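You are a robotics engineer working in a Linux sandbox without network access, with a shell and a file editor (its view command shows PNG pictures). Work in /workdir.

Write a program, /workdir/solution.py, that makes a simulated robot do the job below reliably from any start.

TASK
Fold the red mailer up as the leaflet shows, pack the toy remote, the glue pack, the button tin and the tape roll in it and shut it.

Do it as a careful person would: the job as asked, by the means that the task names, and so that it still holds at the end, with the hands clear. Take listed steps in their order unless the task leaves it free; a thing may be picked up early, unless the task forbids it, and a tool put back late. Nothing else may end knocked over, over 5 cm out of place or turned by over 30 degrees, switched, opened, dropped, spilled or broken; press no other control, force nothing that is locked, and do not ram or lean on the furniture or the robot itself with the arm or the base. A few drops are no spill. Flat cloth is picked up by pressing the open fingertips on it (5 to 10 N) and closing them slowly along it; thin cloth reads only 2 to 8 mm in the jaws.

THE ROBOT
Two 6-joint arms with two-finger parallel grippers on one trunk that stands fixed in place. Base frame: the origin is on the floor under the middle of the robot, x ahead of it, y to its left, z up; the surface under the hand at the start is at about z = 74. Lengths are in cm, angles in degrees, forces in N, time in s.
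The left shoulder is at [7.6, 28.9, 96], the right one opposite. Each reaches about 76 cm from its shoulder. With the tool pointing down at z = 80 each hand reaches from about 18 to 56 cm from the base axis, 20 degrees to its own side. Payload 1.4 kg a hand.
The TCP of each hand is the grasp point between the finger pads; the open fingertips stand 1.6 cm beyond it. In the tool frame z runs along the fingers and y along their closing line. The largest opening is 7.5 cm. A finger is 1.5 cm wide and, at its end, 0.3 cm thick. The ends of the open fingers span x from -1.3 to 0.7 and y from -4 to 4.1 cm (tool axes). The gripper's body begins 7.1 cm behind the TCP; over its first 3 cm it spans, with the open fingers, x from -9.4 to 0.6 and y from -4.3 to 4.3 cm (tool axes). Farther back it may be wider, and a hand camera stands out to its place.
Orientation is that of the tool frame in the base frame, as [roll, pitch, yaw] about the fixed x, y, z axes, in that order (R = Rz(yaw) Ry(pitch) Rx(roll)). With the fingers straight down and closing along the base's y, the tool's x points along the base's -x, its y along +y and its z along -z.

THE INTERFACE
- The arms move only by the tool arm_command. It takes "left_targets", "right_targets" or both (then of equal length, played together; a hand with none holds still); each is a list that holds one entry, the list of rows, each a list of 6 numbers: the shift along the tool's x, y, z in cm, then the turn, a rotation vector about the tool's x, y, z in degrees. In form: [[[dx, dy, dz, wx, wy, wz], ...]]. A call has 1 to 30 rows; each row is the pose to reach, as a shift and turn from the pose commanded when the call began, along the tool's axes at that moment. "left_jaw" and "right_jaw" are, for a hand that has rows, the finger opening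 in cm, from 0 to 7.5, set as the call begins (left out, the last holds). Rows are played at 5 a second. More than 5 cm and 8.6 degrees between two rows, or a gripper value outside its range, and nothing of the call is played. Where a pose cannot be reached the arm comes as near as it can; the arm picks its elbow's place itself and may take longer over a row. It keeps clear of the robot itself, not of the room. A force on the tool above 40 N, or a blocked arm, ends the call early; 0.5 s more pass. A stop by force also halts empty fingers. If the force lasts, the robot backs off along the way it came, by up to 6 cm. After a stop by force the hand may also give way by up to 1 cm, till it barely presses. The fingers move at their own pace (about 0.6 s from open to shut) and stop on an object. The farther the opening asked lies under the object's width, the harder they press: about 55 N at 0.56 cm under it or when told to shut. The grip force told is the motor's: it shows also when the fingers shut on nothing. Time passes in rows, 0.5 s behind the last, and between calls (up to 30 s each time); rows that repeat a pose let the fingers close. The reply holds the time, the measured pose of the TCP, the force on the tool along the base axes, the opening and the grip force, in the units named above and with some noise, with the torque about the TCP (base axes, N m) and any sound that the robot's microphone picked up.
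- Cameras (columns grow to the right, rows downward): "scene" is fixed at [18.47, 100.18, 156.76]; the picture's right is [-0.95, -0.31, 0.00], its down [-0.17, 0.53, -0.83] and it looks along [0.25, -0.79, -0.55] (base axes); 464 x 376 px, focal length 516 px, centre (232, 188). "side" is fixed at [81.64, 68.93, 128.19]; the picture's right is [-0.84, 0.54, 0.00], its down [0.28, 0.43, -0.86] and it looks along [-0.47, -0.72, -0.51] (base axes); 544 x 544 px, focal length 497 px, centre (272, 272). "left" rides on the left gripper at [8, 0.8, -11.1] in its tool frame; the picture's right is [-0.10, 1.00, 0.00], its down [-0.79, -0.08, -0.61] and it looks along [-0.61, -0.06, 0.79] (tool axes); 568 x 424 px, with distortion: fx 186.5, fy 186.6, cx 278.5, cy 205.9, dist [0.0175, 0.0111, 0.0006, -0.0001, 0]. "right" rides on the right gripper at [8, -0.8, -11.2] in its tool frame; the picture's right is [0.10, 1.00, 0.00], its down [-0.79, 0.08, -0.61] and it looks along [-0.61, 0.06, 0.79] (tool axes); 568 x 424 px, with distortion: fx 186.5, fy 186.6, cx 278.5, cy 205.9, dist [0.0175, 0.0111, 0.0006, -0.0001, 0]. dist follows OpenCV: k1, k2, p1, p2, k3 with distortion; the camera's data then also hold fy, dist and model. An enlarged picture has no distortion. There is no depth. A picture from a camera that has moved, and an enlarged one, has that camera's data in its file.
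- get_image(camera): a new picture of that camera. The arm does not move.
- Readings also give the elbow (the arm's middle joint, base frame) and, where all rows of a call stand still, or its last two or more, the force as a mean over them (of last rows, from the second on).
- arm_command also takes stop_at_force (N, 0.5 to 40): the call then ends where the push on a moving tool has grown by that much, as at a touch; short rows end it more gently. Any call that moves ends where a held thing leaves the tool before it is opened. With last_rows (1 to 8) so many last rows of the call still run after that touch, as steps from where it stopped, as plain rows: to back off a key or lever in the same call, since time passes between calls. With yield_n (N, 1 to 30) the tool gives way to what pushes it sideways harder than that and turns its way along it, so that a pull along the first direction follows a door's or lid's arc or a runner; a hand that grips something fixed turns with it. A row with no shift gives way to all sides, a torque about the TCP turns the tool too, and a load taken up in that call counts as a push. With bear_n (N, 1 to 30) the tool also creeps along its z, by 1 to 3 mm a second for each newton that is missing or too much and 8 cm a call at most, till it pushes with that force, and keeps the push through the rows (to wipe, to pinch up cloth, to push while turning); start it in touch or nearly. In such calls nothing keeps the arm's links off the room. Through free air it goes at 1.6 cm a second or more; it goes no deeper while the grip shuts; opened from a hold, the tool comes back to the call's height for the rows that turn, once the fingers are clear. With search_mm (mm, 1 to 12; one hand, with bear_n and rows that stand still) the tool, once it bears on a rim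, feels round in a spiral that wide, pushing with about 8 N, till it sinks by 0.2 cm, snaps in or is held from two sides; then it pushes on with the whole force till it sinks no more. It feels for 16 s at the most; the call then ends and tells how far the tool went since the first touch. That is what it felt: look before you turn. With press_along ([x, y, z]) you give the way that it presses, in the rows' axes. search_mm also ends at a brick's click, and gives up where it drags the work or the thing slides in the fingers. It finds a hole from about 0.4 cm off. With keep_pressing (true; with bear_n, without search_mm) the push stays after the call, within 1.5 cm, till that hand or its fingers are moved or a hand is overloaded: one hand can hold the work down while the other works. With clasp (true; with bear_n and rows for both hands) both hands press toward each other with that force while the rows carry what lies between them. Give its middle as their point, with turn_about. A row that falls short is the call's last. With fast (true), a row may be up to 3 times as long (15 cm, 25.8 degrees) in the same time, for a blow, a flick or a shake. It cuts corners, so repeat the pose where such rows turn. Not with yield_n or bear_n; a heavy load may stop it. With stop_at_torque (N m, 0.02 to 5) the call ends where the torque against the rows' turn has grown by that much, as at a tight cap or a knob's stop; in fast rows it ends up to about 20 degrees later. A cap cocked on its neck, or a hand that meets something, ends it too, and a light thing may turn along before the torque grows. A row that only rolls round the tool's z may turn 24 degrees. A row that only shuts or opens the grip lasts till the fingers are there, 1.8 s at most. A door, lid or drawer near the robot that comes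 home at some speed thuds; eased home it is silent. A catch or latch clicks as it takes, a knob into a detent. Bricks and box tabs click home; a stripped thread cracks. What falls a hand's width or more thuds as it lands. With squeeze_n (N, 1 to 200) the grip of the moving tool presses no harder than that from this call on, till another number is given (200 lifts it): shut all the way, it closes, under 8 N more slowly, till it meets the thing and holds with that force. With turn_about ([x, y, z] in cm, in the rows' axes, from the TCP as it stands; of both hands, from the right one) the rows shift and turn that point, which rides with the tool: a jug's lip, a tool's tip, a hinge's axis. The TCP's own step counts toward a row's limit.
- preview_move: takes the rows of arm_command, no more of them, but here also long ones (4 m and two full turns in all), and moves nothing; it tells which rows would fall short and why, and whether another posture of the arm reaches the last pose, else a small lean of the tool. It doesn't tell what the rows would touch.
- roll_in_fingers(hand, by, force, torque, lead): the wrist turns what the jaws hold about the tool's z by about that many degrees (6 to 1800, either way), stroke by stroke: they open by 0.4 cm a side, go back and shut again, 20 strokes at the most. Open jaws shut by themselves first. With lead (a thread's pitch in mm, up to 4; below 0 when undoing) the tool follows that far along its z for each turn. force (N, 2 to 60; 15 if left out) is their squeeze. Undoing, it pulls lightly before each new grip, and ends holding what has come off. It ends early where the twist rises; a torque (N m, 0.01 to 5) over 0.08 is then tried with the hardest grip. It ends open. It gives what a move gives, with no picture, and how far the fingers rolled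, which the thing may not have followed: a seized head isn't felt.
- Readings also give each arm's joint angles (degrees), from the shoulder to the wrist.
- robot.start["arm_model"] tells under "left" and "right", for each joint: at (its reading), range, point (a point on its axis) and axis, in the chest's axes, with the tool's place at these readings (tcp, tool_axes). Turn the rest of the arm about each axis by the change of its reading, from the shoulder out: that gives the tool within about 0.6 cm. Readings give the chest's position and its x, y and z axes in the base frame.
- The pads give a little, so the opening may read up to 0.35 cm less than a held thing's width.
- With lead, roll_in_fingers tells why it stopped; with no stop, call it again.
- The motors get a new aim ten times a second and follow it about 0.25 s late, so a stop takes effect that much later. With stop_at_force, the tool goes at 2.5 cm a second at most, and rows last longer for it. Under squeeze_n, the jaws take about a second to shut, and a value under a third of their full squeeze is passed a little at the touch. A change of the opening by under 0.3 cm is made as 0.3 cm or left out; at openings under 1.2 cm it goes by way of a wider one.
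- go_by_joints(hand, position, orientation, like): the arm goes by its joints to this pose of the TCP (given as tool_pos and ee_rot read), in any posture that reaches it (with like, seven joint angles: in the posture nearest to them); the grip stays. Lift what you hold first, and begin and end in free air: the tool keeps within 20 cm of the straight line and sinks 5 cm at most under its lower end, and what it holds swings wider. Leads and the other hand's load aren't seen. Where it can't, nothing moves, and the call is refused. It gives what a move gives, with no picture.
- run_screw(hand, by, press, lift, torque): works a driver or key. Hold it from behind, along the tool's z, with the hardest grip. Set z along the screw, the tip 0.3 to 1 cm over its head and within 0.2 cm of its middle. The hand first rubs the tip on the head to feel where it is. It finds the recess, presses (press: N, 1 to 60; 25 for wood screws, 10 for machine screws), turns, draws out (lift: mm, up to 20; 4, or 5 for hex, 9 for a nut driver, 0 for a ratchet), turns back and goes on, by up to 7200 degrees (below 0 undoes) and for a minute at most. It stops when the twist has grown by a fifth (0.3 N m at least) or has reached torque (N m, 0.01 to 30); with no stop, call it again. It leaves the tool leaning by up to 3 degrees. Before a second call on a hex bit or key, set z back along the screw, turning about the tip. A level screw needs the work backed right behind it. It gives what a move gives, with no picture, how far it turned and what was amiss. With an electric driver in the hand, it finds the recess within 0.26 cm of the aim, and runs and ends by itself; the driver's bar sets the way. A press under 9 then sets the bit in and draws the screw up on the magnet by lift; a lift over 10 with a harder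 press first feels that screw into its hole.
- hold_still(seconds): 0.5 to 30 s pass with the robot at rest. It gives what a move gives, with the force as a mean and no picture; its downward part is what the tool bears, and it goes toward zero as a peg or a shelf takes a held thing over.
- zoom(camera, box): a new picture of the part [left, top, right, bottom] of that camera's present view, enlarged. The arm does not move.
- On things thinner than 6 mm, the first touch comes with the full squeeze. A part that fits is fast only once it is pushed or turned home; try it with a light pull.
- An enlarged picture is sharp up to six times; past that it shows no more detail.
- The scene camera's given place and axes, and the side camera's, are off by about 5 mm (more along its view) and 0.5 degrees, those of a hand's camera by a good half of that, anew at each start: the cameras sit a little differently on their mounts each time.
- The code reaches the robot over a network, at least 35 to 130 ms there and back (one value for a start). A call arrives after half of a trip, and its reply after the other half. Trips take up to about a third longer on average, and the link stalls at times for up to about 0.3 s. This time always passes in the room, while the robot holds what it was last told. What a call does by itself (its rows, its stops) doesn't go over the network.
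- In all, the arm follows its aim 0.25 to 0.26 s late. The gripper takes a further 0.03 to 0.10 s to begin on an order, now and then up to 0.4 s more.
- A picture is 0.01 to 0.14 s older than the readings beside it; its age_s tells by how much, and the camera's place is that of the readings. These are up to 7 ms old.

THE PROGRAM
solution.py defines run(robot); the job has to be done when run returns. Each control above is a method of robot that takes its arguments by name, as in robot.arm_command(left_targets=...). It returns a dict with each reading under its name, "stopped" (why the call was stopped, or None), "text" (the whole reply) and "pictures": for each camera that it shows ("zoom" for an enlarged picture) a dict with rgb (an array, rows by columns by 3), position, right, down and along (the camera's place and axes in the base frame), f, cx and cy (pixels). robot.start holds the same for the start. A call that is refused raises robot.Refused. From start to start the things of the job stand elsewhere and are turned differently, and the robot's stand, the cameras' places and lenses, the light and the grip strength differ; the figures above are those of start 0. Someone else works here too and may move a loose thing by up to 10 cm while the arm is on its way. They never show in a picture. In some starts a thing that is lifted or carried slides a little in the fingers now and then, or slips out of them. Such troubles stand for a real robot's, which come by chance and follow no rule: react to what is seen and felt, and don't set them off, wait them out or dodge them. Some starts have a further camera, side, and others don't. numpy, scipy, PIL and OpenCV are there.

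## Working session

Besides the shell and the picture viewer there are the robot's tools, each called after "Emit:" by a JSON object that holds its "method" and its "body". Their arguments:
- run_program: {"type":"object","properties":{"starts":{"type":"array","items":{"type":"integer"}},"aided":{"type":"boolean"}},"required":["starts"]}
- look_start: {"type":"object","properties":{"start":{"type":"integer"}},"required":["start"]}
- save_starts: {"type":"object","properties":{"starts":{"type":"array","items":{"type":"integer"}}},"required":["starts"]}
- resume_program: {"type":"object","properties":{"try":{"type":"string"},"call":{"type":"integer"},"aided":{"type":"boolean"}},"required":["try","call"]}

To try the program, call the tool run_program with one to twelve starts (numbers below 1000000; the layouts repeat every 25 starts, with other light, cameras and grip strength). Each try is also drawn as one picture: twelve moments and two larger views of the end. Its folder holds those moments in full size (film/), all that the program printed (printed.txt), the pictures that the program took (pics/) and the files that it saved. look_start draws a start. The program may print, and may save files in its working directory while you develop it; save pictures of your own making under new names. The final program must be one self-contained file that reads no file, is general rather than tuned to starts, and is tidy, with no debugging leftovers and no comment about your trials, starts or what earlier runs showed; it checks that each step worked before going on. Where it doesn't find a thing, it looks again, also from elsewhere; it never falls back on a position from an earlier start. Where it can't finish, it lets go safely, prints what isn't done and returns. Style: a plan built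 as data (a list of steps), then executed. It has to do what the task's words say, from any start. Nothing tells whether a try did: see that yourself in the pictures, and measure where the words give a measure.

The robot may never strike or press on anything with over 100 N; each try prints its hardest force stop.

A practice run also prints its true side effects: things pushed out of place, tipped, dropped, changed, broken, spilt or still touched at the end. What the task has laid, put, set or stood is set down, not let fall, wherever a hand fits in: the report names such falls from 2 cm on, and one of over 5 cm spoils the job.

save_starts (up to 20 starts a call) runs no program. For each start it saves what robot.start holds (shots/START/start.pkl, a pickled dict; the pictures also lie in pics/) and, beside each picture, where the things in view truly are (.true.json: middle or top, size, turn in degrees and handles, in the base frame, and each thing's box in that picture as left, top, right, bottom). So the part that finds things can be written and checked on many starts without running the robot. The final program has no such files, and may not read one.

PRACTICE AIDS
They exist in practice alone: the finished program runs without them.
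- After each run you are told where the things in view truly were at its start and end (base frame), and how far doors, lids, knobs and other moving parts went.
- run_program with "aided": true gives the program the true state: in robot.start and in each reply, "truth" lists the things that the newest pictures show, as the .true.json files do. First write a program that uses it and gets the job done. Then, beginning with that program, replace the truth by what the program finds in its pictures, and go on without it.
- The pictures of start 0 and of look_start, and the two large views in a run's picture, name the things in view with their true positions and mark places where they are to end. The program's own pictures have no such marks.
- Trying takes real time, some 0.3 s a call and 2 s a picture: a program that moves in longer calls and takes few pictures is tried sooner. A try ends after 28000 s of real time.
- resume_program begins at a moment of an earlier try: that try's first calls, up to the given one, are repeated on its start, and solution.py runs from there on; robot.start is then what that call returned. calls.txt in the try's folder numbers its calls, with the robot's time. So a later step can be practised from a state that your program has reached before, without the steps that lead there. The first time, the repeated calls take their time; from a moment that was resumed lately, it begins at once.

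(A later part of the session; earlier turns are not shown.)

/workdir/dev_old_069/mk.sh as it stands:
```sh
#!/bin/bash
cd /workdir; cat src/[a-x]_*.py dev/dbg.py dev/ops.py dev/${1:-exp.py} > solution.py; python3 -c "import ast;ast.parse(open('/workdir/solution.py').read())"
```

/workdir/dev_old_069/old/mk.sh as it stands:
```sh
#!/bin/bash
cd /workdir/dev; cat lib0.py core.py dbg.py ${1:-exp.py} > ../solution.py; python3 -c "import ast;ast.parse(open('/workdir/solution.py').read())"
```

```bash
cd /workdir; wc -l src/*.py dev/*.py; cat dev/mk.sh; cat src/a_geo.py src/b_box.py src/c_arm.py
```

```text
   100 src/a_geo.py
    48 src/b_box.py
   227 src/c_arm.py
   190 src/d_eye.py
   189 src/e_job.py
   338 src/f_fold.py
    67 src/h_pack.py
   110 src/i_shut.py
    29 src/y_plan.py
     8 dev/base.py
    69 dev/calfit.py
    24 dev/calmodel.py
    96 dev/dbg.py
    75 dev/dry.py
     2 dev/exp.py
    15 dev/fric.py
    54 dev/lib0.py
    62 dev/model.py
     4 dev/plan.py
    15 dev/q.py
    30 dev/rect.py
    11 dev/t1.py
    20 dev/t2.py
    19 dev/t3.py
    13 dev/t4.py
    11 dev/top.py
  1826 total
#!/bin/bash
cd /workdir; cat src/[a-y]_*.py dev/dbg.py dev/${1:-exp.py} > solution.py; python3 -c "import ast;ast.parse(open('/workdir/solution.py').read())"
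import cmath
import math
import re

import cv2
import numpy as np
from scipy.optimize import least_squares
from scipy.spatial.transform import Rotation

TABLE = 74.0
SIDES = ('left', 'right')
X, Y, Z = np.eye(3)


# ---------------------------------------------------------------- geometry

def unit(v):
    v = np.asarray(v, float)
    return v / math.sqrt(v @ v)


def sin(degrees):
    return math.sin(math.radians(degrees))


def cos(degrees):
    return math.cos(math.radians(degrees))


def wrap(degrees, period=360):
    return (degrees + period / 2) % period - period / 2


def rot(axis, degrees):
    return cv2.Rodrigues(unit(axis) * math.radians(degrees))[0]


def rotvec(R):
    return np.degrees(Rotation.from_matrix(R).as_rotvec())


def pose(p, R=None):
    T = np.eye(4)
    T[:3, 3] = p
    if R is not None:
        T[:3, :3] = R
    return T


def about(point, axis, degrees):
    """The turn about a line."""
    R = rot(axis, degrees)
    return pose(point - R @ point, R)


def nudge(x):
    """The pose of a shift and a rotation vector in degrees."""
    return pose(x[:3], cv2.Rodrigues(np.radians(np.asarray(x[3:6], float)))[0])


def inv(T):
    return pose(-T[:3, :3].T @ T[:3, 3], T[:3, :3].T)


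def at(T, p):
    return np.asarray(p, float) @ T[:3, :3].T + T[:3, 3]


def aim(z, x):
    """The orientation with this z axis and its x axis nearest to x."""
    z = unit(z)
    x = unit(np.asarray(x, float) - z * np.dot(z, x))
    return np.column_stack([x, np.cross(z, x), z])


def blend(A, B, s):
    turn = np.radians(rotvec(A[:3, :3].T @ B[:3, :3]))
    return pose(A[:3, 3] + s * (B[:3, 3] - A[:3, 3]), A[:3, :3] @ cv2.Rodrigues(s * turn)[0])


def gap(A, B):
    """Distance and angle between two poses."""
    cosine = (np.trace(A[:3, :3].T @ B[:3, :3]) - 1) / 2
    return np.linalg.norm(A[:3, 3] - B[:3, 3]), math.degrees(math.acos(min(1, max(-1, cosine))))


def squared(columns):
    """The rotation matrix nearest to three rounded axes."""
    u, _, v = np.linalg.svd(np.column_stack(columns))
    return u @ v


def on_table(x, y, yaw):
    return pose([x, y, TABLE], rot(Z, yaw))


def heading(T):
    return math.degrees(math.atan2(T[1, 0], T[0, 0]))


# ---------------------------------------------------------------- the mailer
# Mailer frame: the origin lies under the middle of the floor, x points to the right side wall, y to the lid.

CARD = 0.3
# name: (parent, a point of the crease, the crease's axis, outline of the right half or of the right-hand flap)
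MIDDLE_PANELS = {
    'floor': (None, None, None, [(10.8, -5.4), (10.8, 5.4)]),
    'front': ('floor', (0, -5.4), -X, [(0, -10.1), (0.55, -10.25), (0.92, -10.6), (1.06, -11.15), (10.5, -11.15), (10.5, -5.4)]),
    'back': ('floor', (0, 5.4), X, [(10.5, 5.4), (10.5, 11.2)]),
    'lid': ('back', (0, 11.2), X, [(9.68, 11.2), (9.68, 21.67)]),
    'tuck': ('lid', (0, 21.67), X, [(9.2, 21.67), (9.2, 24.7), (8.95, 25.7), (8.2, 26.48), (7.2, 26.75)]),
}
FLAPS = {
    'front ear': ('front', (10.5, 0), -Y, [(10.5, -5.55), (10.5, -11), (12.9, -10.8), (15.35, -9.4), (15.35, -5.95), (15.05, -5.55)]),
    'back ear': ('back', (10.5, 0), -Y, [(10.5, 11), (10.5, 5.55), (15.05, 5.55), (15.35, 5.95), (15.35, 9.4), (12.9, 10.8)]),
    'outer': ('floor', (10.8, 0), -Y, [(10.8, 5.5), (10.8, -5.5), (16.63, -5.5), (16.63, 5.5)]),
    'top': ('outer', (16.63, 0), -Y, [(16.63, 5.13), (16.63, -5.13), (17.3, -5.1), (17.3, 5.1)]),
    'inner': ('top', (17.3, 0), -Y, [(17.3, 5.1), (17.3, -5.1), (22.7, -4.8), (22.7, 4.8)]),
    'wing': ('lid', (9.65, 0), -Y, [(9.68, 20.85), (9.68, 11.35), (10.6, 11.5), (11.6, 12.1), (12.6, 13.05), (13.6, 14.35),
                                   (14.5, 15.8), (14.5, 19.2)]),
}


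def build_panels():
    """All panels as name: (parent, crease point, crease axis, anticlockwise outline), parents first."""
    panels = {}
    for name, (parent, point, axis, half) in MIDDLE_PANELS.items():
        outline = half + [(-u, v) for u, v in half[::-1] if u]
        panels[name] = (parent, point and np.array([*point, CARD / 2]), axis, np.array(outline, float))
    for side, s in (('left', -1), ('right', 1)):
        for name, (parent, point, axis, outline) in FLAPS.items():
            parent = parent if parent in MIDDLE_PANELS else f'{side} {parent}'
            panels[f'{side} {name}'] = (parent, np.array([s * point[0], 0, CARD / 2]), s * axis, np.array(outline)[::s] * (s, 1))
    return panels


PANELS = build_panels()


def panel_poses(place, angles):
    """For each panel the pose that carries it from the flat blank to where it is folded to."""
    poses = {}
    for name, (parent, point, axis, _) in PANELS.items():
        angle = angles.get(name, 0)
        poses[name] = place if parent is None else poses[parent] @ about(point, axis, angle) if angle else poses[parent]
    return poses


# ---------------------------------------------------------------- the arms

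JOINTS = [0, 1, 3, 4, 5, 6]
PLAY = np.array([0.39, 0.36, 0.25, 0.55, 0.6, 0.65])          # degrees that friction holds a free joint back by
DRAG = np.array([0.1, 0.11, 0.12, 0.3, 1.0, 0.7])             # and more for each N m that its motor gives
SAG = np.array([0, -0.015, -0.035, -0.1, -0.25, 0])           # degrees it trails by for each N m of the arm's weight
LEAD = np.array([0, 0, 0, 0.45, 0.45, 0.45])                  # rows by which a joint follows later than the shoulder
GIVE = np.degrees(1 / np.array([80, 80, 80, 10, 10, 10.]))     # degrees a joint gives for each N m
FLEX = 0.1 * GIVE                                             # the give that the readings do not show
TIP = np.array([0, 0, 1.6])                                   # between the fingertips, tool frame
FREE = np.zeros(6)                                            # a push: force (N) and moment about TIP (N cm), base axes
USUAL_ERRORS = np.r_[np.zeros(6), 0, 0.09, 0, 0.7, 1.2, 0, np.zeros(12)]


class Failed(Exception):
    """A step did not work."""


def need(condition, complaint):
    if not condition:
        raise Failed(complaint)


def read_pose(reply, side):
    return pose(reply[side + '_tool_pos'], Rotation.from_euler('xyz', reply[side + '_ee_rot'], degrees=True).as_matrix())


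def camera_pose(picture):
    return pose(picture['position'], squared([picture['right'], picture['down'], picture['along']]))


class Linkage:
    """Forward and inverse kinematics of one arm, from the model that the robot gives."""

    def __init__(self, start, side):
        model, chest = start['arm_model'][side], np.array(start['chest position'])
        self.q0 = np.array(model['at'])[JOINTS]
        self.range = np.array(model['range'])[JOINTS]
        self.point = np.array(model['point'])[JOINTS] + chest
        self.axis = np.array([unit(model['axis'][i]) for i in JOINTS])
        self.tool = pose(np.array(model['tcp']) + chest, squared(model['tool_axes']))
        wrist = self.point[5] + self.axis[5] * (self.axis[5] @ (self.point[4] - self.point[5]))
        self.wrist = at(inv(self.tool), wrist)
        self.roll = self.tool[:3, :3].T @ self.axis[5]
        self.normal = self.axis[1] * np.sign(self.axis[1] @ np.cross(Z, self.point[1] - self.point[0]))
        out = np.cross(self.normal, Z)
        self.azimuth = math.atan2(out[1], out[0])
        plane = [complex((p - self.point[0]) @ out, p[2]) for p in (*self.point[1:4], wrist)]
        self.shoulder, self.links = plane[0], np.diff(plane)
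        self.hand = cmath.phase(complex(self.axis[5] @ out, self.axis[5][2]))
        self.swing = math.acos(self.axis[5] @ self.normal)
        self.signs = np.sign([self.axis[0][2], *(self.axis[1:4] @ self.normal), -np.cross(self.axis[4], self.axis[5]) @ self.normal])

    def forward(self, q):
        """The tool's pose, and a point and the direction of each joint's axis."""
        R, shift, points, axes = np.eye(3), np.zeros(3), [], []
        for axis, point, angle in zip(self.axis, self.point, np.radians(q - self.q0)):
            points.append(R @ point + shift)
            axes.append(R @ axis)
            R = R @ cv2.Rodrigues(axis * angle)[0]
            shift = points[-1] - R @ point
        return pose(shift, R) @ self.tool, np.array(points), np.array(axes)

    def inverse(self, T):
        """Joint angles for a pose, and the margin (degrees) to the nearest limit, below zero if out of reach."""
        wrist, roll = at(T, self.wrist) - self.point[0] * (1, 1, 0), T[:3, :3] @ self.roll
        azimuth = math.atan2(wrist[1], wrist[0])
        c, s = math.cos(azimuth), math.sin(azimuth)
        pitch = self.hand - cmath.phase(complex(roll[0] * c + roll[1] * s, roll[2]))
        upper, fore, last = self.links
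        span = complex(wrist[0] * c + wrist[1] * s, wrist[2]) - last * cmath.exp(-1j * pitch) - self.shoulder
        cosine = (abs(span) ** 2 - abs(upper) ** 2 - abs(fore) ** 2) / (2 * abs(upper) * abs(fore))
        elbow = cmath.phase(fore / upper) + math.acos(min(0.985, max(-1, cosine)))
        lift = cmath.phase((upper + fore * cmath.exp(-1j * elbow)) / span)
        swing = math.acos(min(1, max(-1, roll[1] * c - roll[0] * s))) - self.swing
        turns = np.array([azimuth - self.azimuth, lift, elbow, pitch - lift - elbow, swing])
        R = cv2.Rodrigues(Z * turns[0])[0] @ cv2.Rodrigues(self.normal * pitch)[0]
        R = R @ cv2.Rodrigues(self.axis[4] * self.signs[4] * swing)[0]
        rest = R.T @ T[:3, :3] @ self.tool[:3, :3].T
        spin = math.atan2(np.array([rest[2, 1] - rest[1, 2], rest[0, 2] - rest[2, 0], rest[1, 0] - rest[0, 1]]) @ self.axis[5],
                          np.trace(rest) - 1)
        q = wrap(self.q0 + np.degrees(np.append(turns * self.signs, spin)))
        return q, min(np.min(q - self.range[:, 0]), np.min(self.range[:, 1] - q), 100 * (0.985 - cosine))


def joint_torques(points, axes, where, force):
    """Torque (N m) on each joint from a force at a place."""
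    arm = where - points
    return (axes[:, 0] * (arm[:, 1] * force[2] - arm[:, 2] * force[1]) + axes[:, 1] * (arm[:, 2] * force[0] - arm[:, 0] * force[2])
            + axes[:, 2] * (arm[:, 0] * force[1] - arm[:, 1] * force[0])) / 100


def weight_torques(T, points, axes):
    """Torque on each joint from the arm's own weight."""
    masses = (((points[1] + points[2]) / 2, 1.2, 1), ((points[2] + points[3]) / 2, 0.9, 2), (points[4], 0.8, 3),
              (at(T, [-4.4, 0, -9]), 0.7, 5))
    return sum(joint_torques(points, axes, centre, -9.8 * mass * Z) * (np.arange(6) <= last) for centre, mass, last in masses)


class Arm(Linkage):
    """One arm: its readings, what it was last told, and how its true pose departs from the readings."""

    def __init__(self, start, side):
        super().__init__(start, side)
        self.side, self.sign = side, 1 if side == 'right' else -1
        self.errors = USUAL_ERRORS                            # joint offsets, joint flex, camera mount, arm mount
        self.read_in(start)
        self.mount = inv(self.read) @ camera_pose(start['pictures'][side])
        self.heading, self.play, self.told = np.zeros(6), 2 * PLAY, self.read
        self.goal, self.push, self.planned = self.now(), FREE, self.q

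    def read_in(self, reply):
        self.q = np.array(reply[self.side + '_joint angles'])[JOINTS]
        self.read = read_pose(reply, self.side)
        self.width = reply[self.side + '_gripper_width']

    def true_pose(self, q, errors, load=0):
        """Where the tool is at these joint readings, under a load given as joint torques."""
        bent = q + errors[:6] + errors[6:12] * weight_torques(*self.forward(q)) + FLEX * load
        middle = pose([42, 0, TABLE])
        return middle @ nudge(errors[18:]) @ inv(middle) @ self.forward(bent)[0]

    def load(self):
        """Torque on each joint from what the tool touches, as far as it exceeds the joint's friction."""
        lag = self.inverse(self.read)[0] - self.inverse(self.told)[0]
        return (lag - np.clip(lag, -self.play, self.play)) / GIVE

    def now(self):
        return self.true_pose(self.q, self.errors, self.load()) @ inv(self.forward(self.q)[0]) @ self.read

    def solve(self, goal, push=FREE):
        """Joint readings at which the tool is truly at goal while it pushes, the torques of that push, and the margin."""
        q, margin = self.inverse(goal)
        for _ in range(2):
            T, points, axes = self.forward(q)
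            torques = joint_torques(points, axes, at(T, TIP), push[:3]) + axes @ push[3:] / 100
            q, margin = self.inverse(T @ inv(self.true_pose(q, self.errors, -torques)) @ goal)
        return q, torques, margin

    def orders(self, aims):
        """The poses to tell for a run of aims, with the slow wrist joints led ahead."""
        aimed, q = np.array(aims).transpose(1, 0, 2)
        aimed = aimed + LEAD * np.diff(q, axis=0, append=q[-1:])
        return [self.forward(row)[0] for row in np.clip(aimed, self.range[:, 0] + 2.5, self.range[:, 1] - 2.5)]


class Rig:
    """Moves the arms to true poses, making up for friction, sag and the give of the joints."""

    def __init__(self, robot):
        self.robot = robot
        self.arms = {side: Arm(robot.start, side) for side in SIDES}
        self.clicks, self.in_step = 0, True

    def call(self, name, **arguments):
        reply = getattr(self.robot, name)(**arguments)
        if 'left_tool_pos' in reply:
            for arm in self.arms.values():
                arm.read_in(reply)
        self.clicks += reply['text'].count('click')
        return reply

    def wait(self, seconds):
        self.call('hold_still', seconds=seconds)

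    def move(self, paths, jaws=None, step=3.0, turn=7.0, hold=0, **options):
        """Plays paths {side: [pose or (pose, push)]} together and eases into their ends."""
        legs = {}
        for side, path in paths.items():
            arm, path = self.arms[side], path if isinstance(path, list) else [path]
            legs[side] = [(arm.goal, arm.push)] + [p if isinstance(p, tuple) else (p, FREE) for p in path]
            if not arm.push.any():
                arm.planned = arm.q
        count = max(map(len, legs.values()))
        legs = {side: path + path[-1:] * (count - len(path)) for side, path in legs.items()}
        rows = {side: [] for side in paths}
        for i in range(count - 1):
            sizes = np.array([(*gap(path[i][0], path[i + 1][0]), np.linalg.norm((path[i][1] - path[i + 1][1])[:3]))
                              for path in legs.values()])
            parts = max(1, math.ceil((sizes / (step, turn, 5)).max() - 1e-6))
            shares = list(np.arange(1, parts + 1) / parts)
            if i == count - 2 and (sizes[:, :2] / parts > (0.7, 2.5)).any():
                shares[-1:] = 1 - 0.4 / parts, 1 - 0.1 / parts, 1
            for side, path in legs.items():
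                (A, a), (B, b) = path[i:i + 2]
                rows[side] += [self.row(self.arms[side], blend(A, B, s), a + s * (b - a)) for s in shares]
        for side, width in (jaws or {}).items():
            options[side + '_jaw'] = float(width)
        self.play({side: self.arms[side].orders(aims + aims[-1:] * hold) for side, aims in rows.items()}, options)

    def row(self, arm, goal, push):
        """The joint readings to aim at so that the arm comes to goal and pushes there, and those it will then have."""
        q, torques, arm.margin = arm.solve(goal, push)
        arm.heading = np.clip(arm.heading + (q - arm.planned) / 0.15, -1, 1)
        weight = weight_torques(*arm.forward(q))
        arm.goal, arm.push, arm.planned, arm.play = goal, push, q, PLAY + DRAG * abs(torques - weight)
        return q + GIVE * torques + arm.play * arm.heading + SAG * weight, q

    def play(self, poses, options):
        rows = {side: [self.arms[side].told] for side in poses}
        for targets in zip(*poses.values()):
            sizes = [gap(done[-1], target) for done, target in zip(rows.values(), targets)]
            parts = max(1, math.ceil((np.array(sizes) / (4.8, 8.4)).max()))
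            for done, target in zip(rows.values(), targets):
                done += [blend(done[-1], target, s) for s in np.arange(1, parts + 1) / parts]
        count = len(next(iter(rows.values())))
        for first in range(1, count, 30):
            arguments = dict(options)
            for side, path in rows.items():
                arm = self.arms[side]
                shifts = [inv(arm.told) @ T for T in path[first:first + 30]]
                arguments[side + '_targets'] = [[[*D[:3, 3].tolist(), *rotvec(D[:3, :3]).tolist()] for D in shifts]]
                arm.told = path[first:first + 30][-1]
            reply = self.call('arm_command', **arguments)
            short = 'out of reach' in reply['text']
            if reply['stopped'] and 'left the tool' in reply['text'] and not short:
                row = min(first + int(re.search(r'row (\d+)', reply['text'])[1]) - 1, count - 1)
                rest = {side: rows[side][row:] if side in rows else [arm.told] * (count - row) for side, arm in self.arms.items()}
                for arm in self.arms.values():
                    arm.told = arm.read
                return self.play(rest, options)
            if reply['stopped'] or short:
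                for arm in map(self.arms.get, SIDES if reply['stopped'] else rows):
                    arm.told = arm.read
                    arm.goal, arm.push, arm.planned = arm.now(), FREE, arm.q
                self.in_step = bool(reply['stopped'])
                raise Failed('an arm was stopped on its way')
```

```bash
cd /workdir; cat src/d_eye.py src/e_job.py
```

```text
# ---------------------------------------------------------------- seeing the mailer

def trace_rim(step=0.6):
    """Points along the outlines of all panels, the panel of each, and whether it lies clear of the corners."""
    points, owners, straight = [], [], []
    for owner, (_, _, _, outline) in enumerate(PANELS.values()):
        for a, b in zip(outline, np.roll(outline, -1, 0)):
            count = max(1, round(np.linalg.norm(b - a) / step))
            points += [a + (b - a) * i / count for i in range(count)]
            owners += [owner] * count
            straight += [i > 0 for i in range(count)]
    return np.array(points), np.array(owners), np.array(straight)


RIM, OWNER, STRAIGHT = trace_rim()
PANEL_STARTS = np.flatnonzero(np.diff(OWNER)) + 1


def rim_points(place, angles, eye):
    """The outline points of a mailer, on those faces of its panels that are turned to the eye."""
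    T = np.array(list(panel_poses(place, angles).values()))[OWNER]
    lift = CARD * (((eye - T[:, :3, 3]) * T[:, :3, 2]).sum(1) > 0)
    return T[:, :3, 3] + T[:, :3, 0] * RIM[:, :1] + T[:, :3, 1] * RIM[:, 1:] + T[:, :3, 2] * lift[:, None]


def sample(image, pixels, outside=0):
    """Values of an image at an array of pixel positions with two or three axes."""
    grid = np.clip(pixels - 0.5, -9, 9999).astype(np.float32).reshape(len(pixels), -1, 2)
    values = cv2.remap(image, grid[..., 0], grid[..., 1], cv2.INTER_LINEAR, borderValue=outside)
    return values.reshape(pixels.shape[:-1] + image.shape[2:])


class View:
    """A picture freed of its distortion, the place of its camera, and where it shows red card."""

    def __init__(self, camera, picture, place):
        self.camera, self.place, rgb = camera, place, picture['rgb']
        self.focal, self.centre = np.array([picture['f'], picture.get('fy', picture['f'])]), np.array([picture['cx'], picture['cy']])
        if np.any(picture.get('dist', 0)):
            lens = np.eye(3)
            lens[[0, 1], [0, 1]], lens[:2, 2] = self.focal, self.centre - 0.5
            rgb = cv2.undistort(rgb, lens, np.asarray(picture['dist'], float))
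        self.colour = cv2.GaussianBlur(rgb.astype(np.float32), (0, 0), 0.7)
        red, green, blue = self.colour.transpose(2, 0, 1)
        self.redness = red - 2 * green + blue
        self.card = np.clip((np.minimum(self.redness, 1.3 * (red - blue)) / (red + 15) - 0.17) / 0.2, 0, 1)
        brightest = self.colour.max(2)
        bright = brightest / np.percentile(brightest, 80) + (brightest - self.colour.min(2)) / (brightest + 15)
        self.clear = np.clip((bright - 0.62) / 0.2, 0, 1).astype(np.float32) * (1 - self.card)   # neither card nor the dark robot
        self.evidence = cv2.resize(self.card - self.clear, None, fx=0.5, fy=0.5, interpolation=cv2.INTER_AREA)

    def project(self, points, place=None):
        """Pixel positions of points, and the size (cm) of a pixel there."""
        seen = at(inv(self.place if place is None else place), points)
        depth = np.maximum(seen[..., 2], 1)
        return self.centre + self.focal * seen[..., :2] / depth[..., None], depth / self.focal[0]

    def on_plane(self, pixels, height):
        """The points of a level plane that these pixels show."""
        rays = np.insert((np.asarray(pixels) - self.centre) / self.focal, 2, 1, -1) @ self.place[:3, :3].T
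        return self.place[:3, 3] + rays * (height - self.place[2, 3]) / np.minimum(rays[..., 2:], -0.02)

    def silhouette(self, pixels, scale=1):
        mask = np.zeros((self.card if scale == 1 else self.evidence).shape, np.uint8)
        for outline in np.split(np.round((pixels * scale - 0.5) * 8).astype(np.int32), PANEL_STARTS):
            cv2.fillPoly(mask, [outline], 1, shift=3)
        return mask

    def overlap(self, points, place=None):
        """The area (cm2) of red card that a mailer would cover in the picture, less that of other things."""
        pixels, sizes = self.project(points, place)
        return cv2.sumElems(self.evidence * self.silhouette(pixels, 0.5))[0] * 4 * self.project(points.mean(0))[1] ** 2

    def edges(self, points, place, reach):
        """The outline points on the silhouette that have an edge of card within reach (cm); also how many could have one."""
        pixels, sizes = self.project(points, place)
        along = np.roll(pixels, -1, 0) - np.roll(pixels, 1, 0)
        along[PANEL_STARTS - 1], along[-1] = (pixels - np.roll(pixels, 1, 0))[PANEL_STARTS - 1], pixels[-1] - pixels[-2]
        normals = along[:, ::-1] * (1, -1) / (np.linalg.norm(along, axis=1)[:, None] + 1e-9)
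        mask = self.silhouette(pixels).astype(np.float32)
        outward = sample(mask, pixels - 3 * normals, np.nan) - sample(mask, pixels + 3 * normals, np.nan)
        index = np.flatnonzero(STRAIGHT & (abs(outward) > 0.9) & (sizes * self.focal[0] > 4))
        if not len(index):
            return index, np.zeros((0, 2)), np.zeros((0, 2)), index
        pixels, normals = pixels[index], normals[index] * np.sign(outward[index, None])
        span = math.ceil(np.clip(reach / np.median(sizes[index]), 2, 25))
        offsets = np.arange(-span - 3, span + 3.1, 0.5)
        line = pixels[:, None] + offsets[:, None] * normals[:, None]
        redness, card, clear = (sample(image, line) for image in (self.redness, self.card, self.clear))
        fall = redness[:, 4:-8] - redness[:, 8:-4]
        score = fall * (card[:, :-12] > 0.6) * (clear[:, 12:] > 0.5) * np.exp(-0.5 * (offsets[6:-6] / span) ** 2)
        rows, best = np.arange(len(index)), np.clip(score.argmax(1), 1, score.shape[1] - 2)
        before, peak, after = (fall[rows, best + k] for k in (-1, 0, 1))
        offset = offsets[best + 6] + 0.25 * np.clip((before - after) / np.minimum(before - 2 * peak + after, -1e-3), -2, 2)
        found = score[rows, best] > 6
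        unhidden = np.minimum(*(card + clear)[:, [2 * span, 2 * span + 12]].T) > 0.5
        return index[found], (pixels + offset[:, None] * normals)[found], normals[found], index[found | unhidden]

    def misfit(self, points, place, match):
        """How far (cm) the outline lies from the edges that were found for it."""
        index, targets, normals, _ = match
        pixels, sizes = self.project(points[index], place)
        return ((pixels - targets) * normals).sum(1) * sizes


def climb(score, x, steps, rounds=4):
    """Pattern search for the highest score, halving the steps in each round."""
    x, best = np.array(x, float), score(x)
    for moves in np.diag(steps) / 2.0 ** np.arange(rounds)[:, None, None]:
        for _ in range(12):
            before = best
            for move in moves[moves.any(1)]:
                for trial in (x + move, x - move):
                    value = score(trial)
                    if value > best:
                        x, best = trial, value
                        break
            if best == before:
                break
    return x, best


def settle(views, scene, x, spread, reaches=(0.9, 0.5, 0.3)):
    """Fits x to the edges in the views; scene(x) gives for each view the outline points and the camera's place.

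    Returns x, the edges' information about it, and the share of the unhidden outline that lies on an edge."""
    guess = np.array(x, float)
    for reach in reaches:
        matches = [view.edges(*seen, reach) for view, seen in zip(views, scene(x))]

        def misfits(x):
            return np.concatenate([view.misfit(*seen, match) for view, seen, match in zip(views, scene(x), matches)])

        fit = least_squares(lambda x: np.append(np.arcsinh(misfits(x) / (0.25 * reach)) / 2, (x - guess) / spread), x, max_nfev=6)
        x = fit.x
    slopes = fit.jac[:-len(x)]
    return x, slopes.T @ slopes, (abs(misfits(x)) < 0.25).sum() / (sum(len(match[3]) for match in matches) + 10)


def shifted(place, x):
    return place @ pose([x[0], x[1], 0], rot(Z, x[2]))


def fit_mailer(views, place, angles, loose=(), unknown=(), rough=0.5):
    """Finds the mailer near a place, with the angles of its loose panels, of which the unknown ones may be far off.

    Also tells how well the outline agrees with the pictures."""
    free = [*unknown, *(name for name in loose if name not in unknown)]

    def shape(x):
        return shifted(place, x), {**angles, **{name: angles.get(name, 0) + turn for name, turn in zip(free, x[3:])}}

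    def scene(x):
        return [(rim_points(*shape(x), view.place[:3, 3]), None) for view in views]

    def score(x):
        points = rim_points(*shape(x), at(place, (0, 0, 99)))
        return sum(view.overlap(points) for view in views) - 0.02 * abs(x[3:]).sum()

    steps = [rough, rough, 3 * rough] + [16 if name in unknown else 6 for name in free]
    x, _ = climb(score, np.zeros(len(steps)), steps, 3 if rough < 1 else 5)
    x, _, agreement = settle(views, scene, x, np.array([1, 1, 3] + [6] * len(free)))
    return *shape(x), agreement


def find_blank(views):
    """The rough place of the flat blank, wherever it lies on the table."""
    cell = 0.8
    xs, ys = np.arange(-15, 105, cell), np.arange(-75, 75, cell)
    ground = np.stack([*np.meshgrid(xs, ys, indexing='ij'), np.full((len(xs), len(ys)), TABLE + CARD)], -1)
    plan = sum(sample(view.card - view.clear, view.project(ground)[0]) for view in views)
    half, best = 40, (-np.inf,)
    for yaw in range(0, 360, 4):
        stencil = np.zeros((2 * half + 1, 2 * half + 1), np.float32)
        for outline in np.split(RIM @ rot(Z, yaw)[:2, :2].T, PANEL_STARTS):
            cv2.fillPoly(stencil, [np.round(outline[:, ::-1] / cell + half).astype(np.int32)], 1)
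        scores = cv2.matchTemplate(plan, stencil, cv2.TM_CCORR)
        i, j = np.unravel_index(scores.argmax(), scores.shape)
        best = max(best, (scores[i, j], xs[i + half], ys[j + half], yaw))
    return on_table(*best[1:])


def sight(view, blank):
    """The place of a camera as seen from the flat blank, the matrix that weighs departures from it, and the agreement."""
    points = rim_points(blank, {}, view.place[:3, 3])
    x, _ = climb(lambda x: view.overlap(points, view.place @ nudge(x)), np.zeros(6), [0, 0, 2, *[500 / view.focal[0]] * 2, 3])
    x, information, agreement = settle([view], lambda x: [(points, view.place @ nudge(x))], x, np.array([2, 2, 2, 3, 3, 3]), (1.4, 0.9, 0.5, 0.3))
    doubt = np.linalg.inv(information + 1e-6 * np.eye(6)) + np.diag([0.05, 0.05, 0.05, 0.15, 0.15, 0.15]) ** 2
    return inv(blank) @ view.place @ nudge(x), np.linalg.inv(np.linalg.cholesky(doubt)), agreement

# ---------------------------------------------------------------- the job's state

OTHER = {'left': 'right', 'right': 'left'}
CAMERAS = ('scene', *SIDES)


class Job(Rig):
    """The robot, and what it knows of the mailer, the table and the goods."""

    def __init__(self, robot):
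        super().__init__(robot)
        self.scene_picture, self.scene_errors = robot.start['pictures']['scene'], np.zeros(6)
        self.place = on_table(40, 0, -90)                     # the mailer's frame
        self.angles, self.loose = {}, set()                   # the folds, and those that are not fixed
        self.room = None                                      # how far each spot of the table is from anything else
        self.holder, self.grip = None, {}                     # the hand that holds the front wall, and where
        self.attempt = 0

    def target(self, side, point, spin=0, tilt=0, pitch=0, tip=TIP, push=(0, 0, 0), moment=(0, 0, 0)):
        """A hand's pose and push, given in the mailer's frame for the right hand and mirrored for the left.

        The hand points down with its camera to the front, is spun about itself, tilted outward and pitched to the front."""
        turn = rot(X, pitch) @ rot(Y, tilt) @ rot(Z, spin)
        return self.aimed(side, point, turn @ -Z, turn @ -Y, tip, push, moment)

    def aimed(self, side, point, z, x, tip=TIP, push=(0, 0, 0), moment=(0, 0, 0)):
        """As target, with the tool's z and x axes given."""
        sign = self.arms[side].sign
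        mirror, tip = np.array([sign, 1, 1]), np.multiply(tip, (1, sign, 1))
        R, force = aim(z * mirror, x * mirror), push * mirror
        moment = moment * mirror * sign + np.cross(R @ (tip - TIP), force)
        return self.place @ pose(point * mirror - R @ tip, R), np.append(self.place[:3, :3] @ force, self.place[:3, :3] @ moment)

    def parked(self, side, height=14):
        """Beside the mailer, with a good view of it."""
        return self.target(side, (24, -2, height), 0, 15, 10)

    def park(self, *sides):
        self.move({side: self.parked(side) for side in sides})

    def view(self, camera, picture=None):
        picture = picture or self.call('get_image', camera=camera)['pictures'][camera]
        if camera == 'scene':
            return View(camera, picture, camera_pose(picture) @ nudge(self.scene_errors))
        arm = self.arms[camera]
        tool = camera_pose(picture) @ inv(arm.mount)
        return View(camera, picture, arm.now() @ inv(arm.read) @ tool @ nudge(arm.errors[12:18]) @ arm.mount)

    def scene_view(self):
        """The scene camera's picture of the mailer and its surroundings, enlarged."""
        whole = self.view('scene', self.scene_picture)
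        pixels, sizes = whole.project(rim_points(self.place, self.angles, whole.place[:3, 3]))
        margin, size = 8 / sizes.mean(), np.array(whole.card.shape[::-1])
        low, high = np.clip(pixels.min(0) - margin, 0, size - 40), np.clip(pixels.max(0) + margin, 40, size)
        picture = self.call('zoom', camera='scene', box=[int(value) for value in (*low, *high)])['pictures']['zoom']
        turn = camera_pose(self.scene_picture)
        return View('scene', picture, turn @ nudge(self.scene_errors) @ inv(turn) @ camera_pose(picture))

    def locate(self, *unknown):
        """Looks where the mailer is and how its loose panels stand; the unknown ones may have turned far."""
        self.loose |= set(unknown)
        views = [self.scene_view(), *map(self.view, SIDES)]
        for rough in (0.5, 4):
            place, angles, agreement = fit_mailer(views, self.place, self.angles, sorted(self.loose), unknown, rough)
            if agreement > 0.6:
                break
        need(agreement > 0.45, 'the mailer is not seen as expected')
        self.place, self.angles = place, angles
        return views


# ---------------------------------------------------------------- getting ready

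LOOKOUTS = [((22, -2, 16), 0, 10, 15), ((14, 6, 8), 0, 32, 0), ((13, -7, 7), 0, 34, -6), ((13, -2, 9), -35, 8, 8),
            ((12, 1, 12), 0, 12, 50), ((12, -4, 9), 40, 5, 20), ((11, -8, 8), 90, 38, 28), ((10, -3, 8), 90, 38, -18),
            ((10, 3, 17), 90, 26, 45), ((30, 2, 16), 45, 0, 20), ((24, -2, 14), 0, 15, 10)]
CELL = 0.5
GROUND = np.stack([*np.meshgrid(np.arange(10, 90, CELL), np.arange(-70, 70, CELL), indexing='ij'), np.full((160, 280), TABLE)], -1)


def calibrate(job, sightings):
    """Fits the blank's place and the errors of the arms and cameras to the sightings; returns their misfits."""
    arm_spread = np.r_[[2] * 6, 0.01, 0.05, 0.1, 0.5, 1, 0.01, [0.3] * 6, [0.15] * 3, [0.2] * 3]
    spread = np.r_[3, 3, 5, 0.5, 0.5, 0.9, 0.5, 0.5, 0.5, 0.4, 0.4, 0.4, 1, 1.5, 0.3, arm_spread, arm_spread]

    def unpack(z):
        shift, scene, trunk, *arms = np.split(z * spread, [3, 9, 15, 39])
        return shifted(job.place, shift), scene, {side: USUAL_ERRORS + own + np.r_[np.zeros(18), trunk] for side, own in zip(SIDES, arms)}

    def misfits(z):
        blank, scene, errors = unpack(z)
        for camera, given, q, seen, weights in sightings:
            if camera == 'scene':
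                place = given @ nudge(scene)
            else:
                arm = job.arms[camera]
                place = arm.true_pose(q, errors[camera]) @ given @ nudge(errors[camera][12:18]) @ arm.mount
            off = inv(blank @ seen) @ place
            yield weights @ np.append(off[:3, 3], rotvec(off[:3, :3]))

    z = least_squares(lambda z: np.concatenate([*misfits(z), z]), np.zeros(len(spread)), loss='soft_l1', f_scale=2, max_nfev=15).x
    sizes = [np.linalg.norm(misfit) for misfit in misfits(z)]
    job.place, job.scene_errors, errors = unpack(z)
    for side, arm in job.arms.items():
        arm.errors = errors[side]
        arm.goal = arm.now()
    return sizes


def map_room(job, views):
    """For each spot of the table, its distance from the table's edge and from all things but the blank."""
    wood, other = np.zeros((2, *GROUND.shape[:2]), np.float32)
    for view in views:
        pixels, sizes = view.project(GROUND)
        weight = sample(view.clear, pixels) * (sizes * view.focal[0] > 4) / np.maximum(sizes, 0.2)
        tint = np.diff(np.log(sample(view.colour, pixels) + 5), axis=2)
        usual = np.median(tint[(weight > 2) & (np.linalg.norm(GROUND - job.place[:3, 3], axis=2) < 28)], axis=0)
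        like = np.linalg.norm(tint - usual, axis=2) < 0.16
        wood += weight * like
        other += weight * ~like
    free = (wood > np.maximum(other, 1)).astype(np.uint8)
    cells = (rim_points(job.place, {}, 99 * Z)[:, 1::-1] - GROUND[0, 0, 1::-1]) / CELL
    for outline in np.split(np.round(cells).astype(np.int32), PANEL_STARTS):
        cv2.polylines(cv2.fillPoly(free, [outline], 1), [outline], True, 1, 3)
    job.room = cv2.distanceTransform(cv2.medianBlur(free, 5), cv2.DIST_L2, 5) * CELL


def room_at(job, points):
    return sample(job.room, (points[:, 1::-1] - GROUND[0, 0, 1::-1]) / CELL + 0.5)


def survey(job):
    """Looks at the flat blank from many sides, which shows both where it lies and where the hands truly are."""
    sightings, views = [], []
    for number, lookout in enumerate(LOOKOUTS):
        blank, job.place = job.place, on_table(39, 0, -90)
        job.move({side: job.target(side, *lookout) for side in SIDES}, dict.fromkeys(SIDES, 0), hold=1)
        pictures = {camera: job.call('get_image', camera=camera)['pictures'][camera] for camera in (SIDES if number else CAMERAS)}
        seen = [job.view(camera, picture) for camera, picture in pictures.items()]
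        job.place = blank if number else find_blank(seen)
        for view in seen:
            place, weights, agreement = sight(view, job.place)
            given, arm = camera_pose(pictures[view.camera]), job.arms.get(view.camera)
            if agreement > 0.7:
                given = inv(arm.forward(arm.q)[0]) @ given @ inv(arm.mount) if arm else given
                sightings.append((view.camera, given, arm and arm.q, place, weights))
                views.append((view, place))
        if number == 0:
            need(len(sightings) > 1, 'the blank is not found')
            calibrate(job, sightings)
    misfits = calibrate(job, sightings)
    need(len(sightings) > 1.5 * len(LOOKOUTS) and np.percentile(misfits, 85) < 6, 'the pictures of the blank disagree')
    for view, place in views:
        view.place = job.place @ place
    map_room(job, [view for view, _ in views])


def best_place(job, points, xs):
    """The place, square before the robot, where the hands reach best and these points of the mailer find room."""
    def cost(x, y, yaw):
        crowding = np.maximum(0, points[:, 2] - room_at(job, at(on_table(x, y, yaw), points)))
        return (x - 39) ** 2 + 0.3 * y ** 2 + 0.1 * (yaw + 90) ** 2 + 40 * crowding.max() ** 2

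    return on_table(*min(((x, y, yaw) for x in xs for y in range(-7, 8) for yaw in range(-99, -80, 3)), key=lambda p: cost(*p)))


def square_up(job):
    """Slides the blank with both hands to where it is worked on."""
    wanted = [(u, v, 1.2) for u, v in RIM[::2] if v > -7.5] + [(s * 24, v, 1.5) for s in (-1, 1) for v in (-2, 0, 2)]
    goal = best_place(job, np.array(wanted + [(16, -8, 1.5)]), np.arange(37, 44.1, 0.5))
    for _ in range(7):
        job.locate()
        distance, angle = gap(job.place, goal)
        if distance < 0.9 and angle < 2.5:
            return
        paths = {}
        for side in SIDES:
            down, over = (job.target(side, (8.5, 0, height), 0, 12, 8)[0] for height in (CARD, 5))
            slide = blend(job.place, goal, 1.25) @ inv(job.place)
            press = np.r_[-7 * Z, 0, 0, 0]
            pull = press + np.r_[2.1 * unit(at(slide @ down, TIP) - at(down, TIP)), 0, 0, 0]
            paths[side] = [over, down, (down, press), (down, pull), (slide @ down, pull), (slide @ down, press), slide @ down, slide @ over]
        job.move({side: path[0] for side, path in paths.items()}, dict.fromkeys(SIDES, 0))
        job.move({side: path[1:] for side, path in paths.items()}, step=1)
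        job.place = blend(job.place, goal, 0.75)
        job.move({side: job.target(side, (14, -1, 11), 0, 12, 10) for side in SIDES})
    job.locate()
    need(gap(job.place, goal)[0] < 2, 'the blank does not slide')
```

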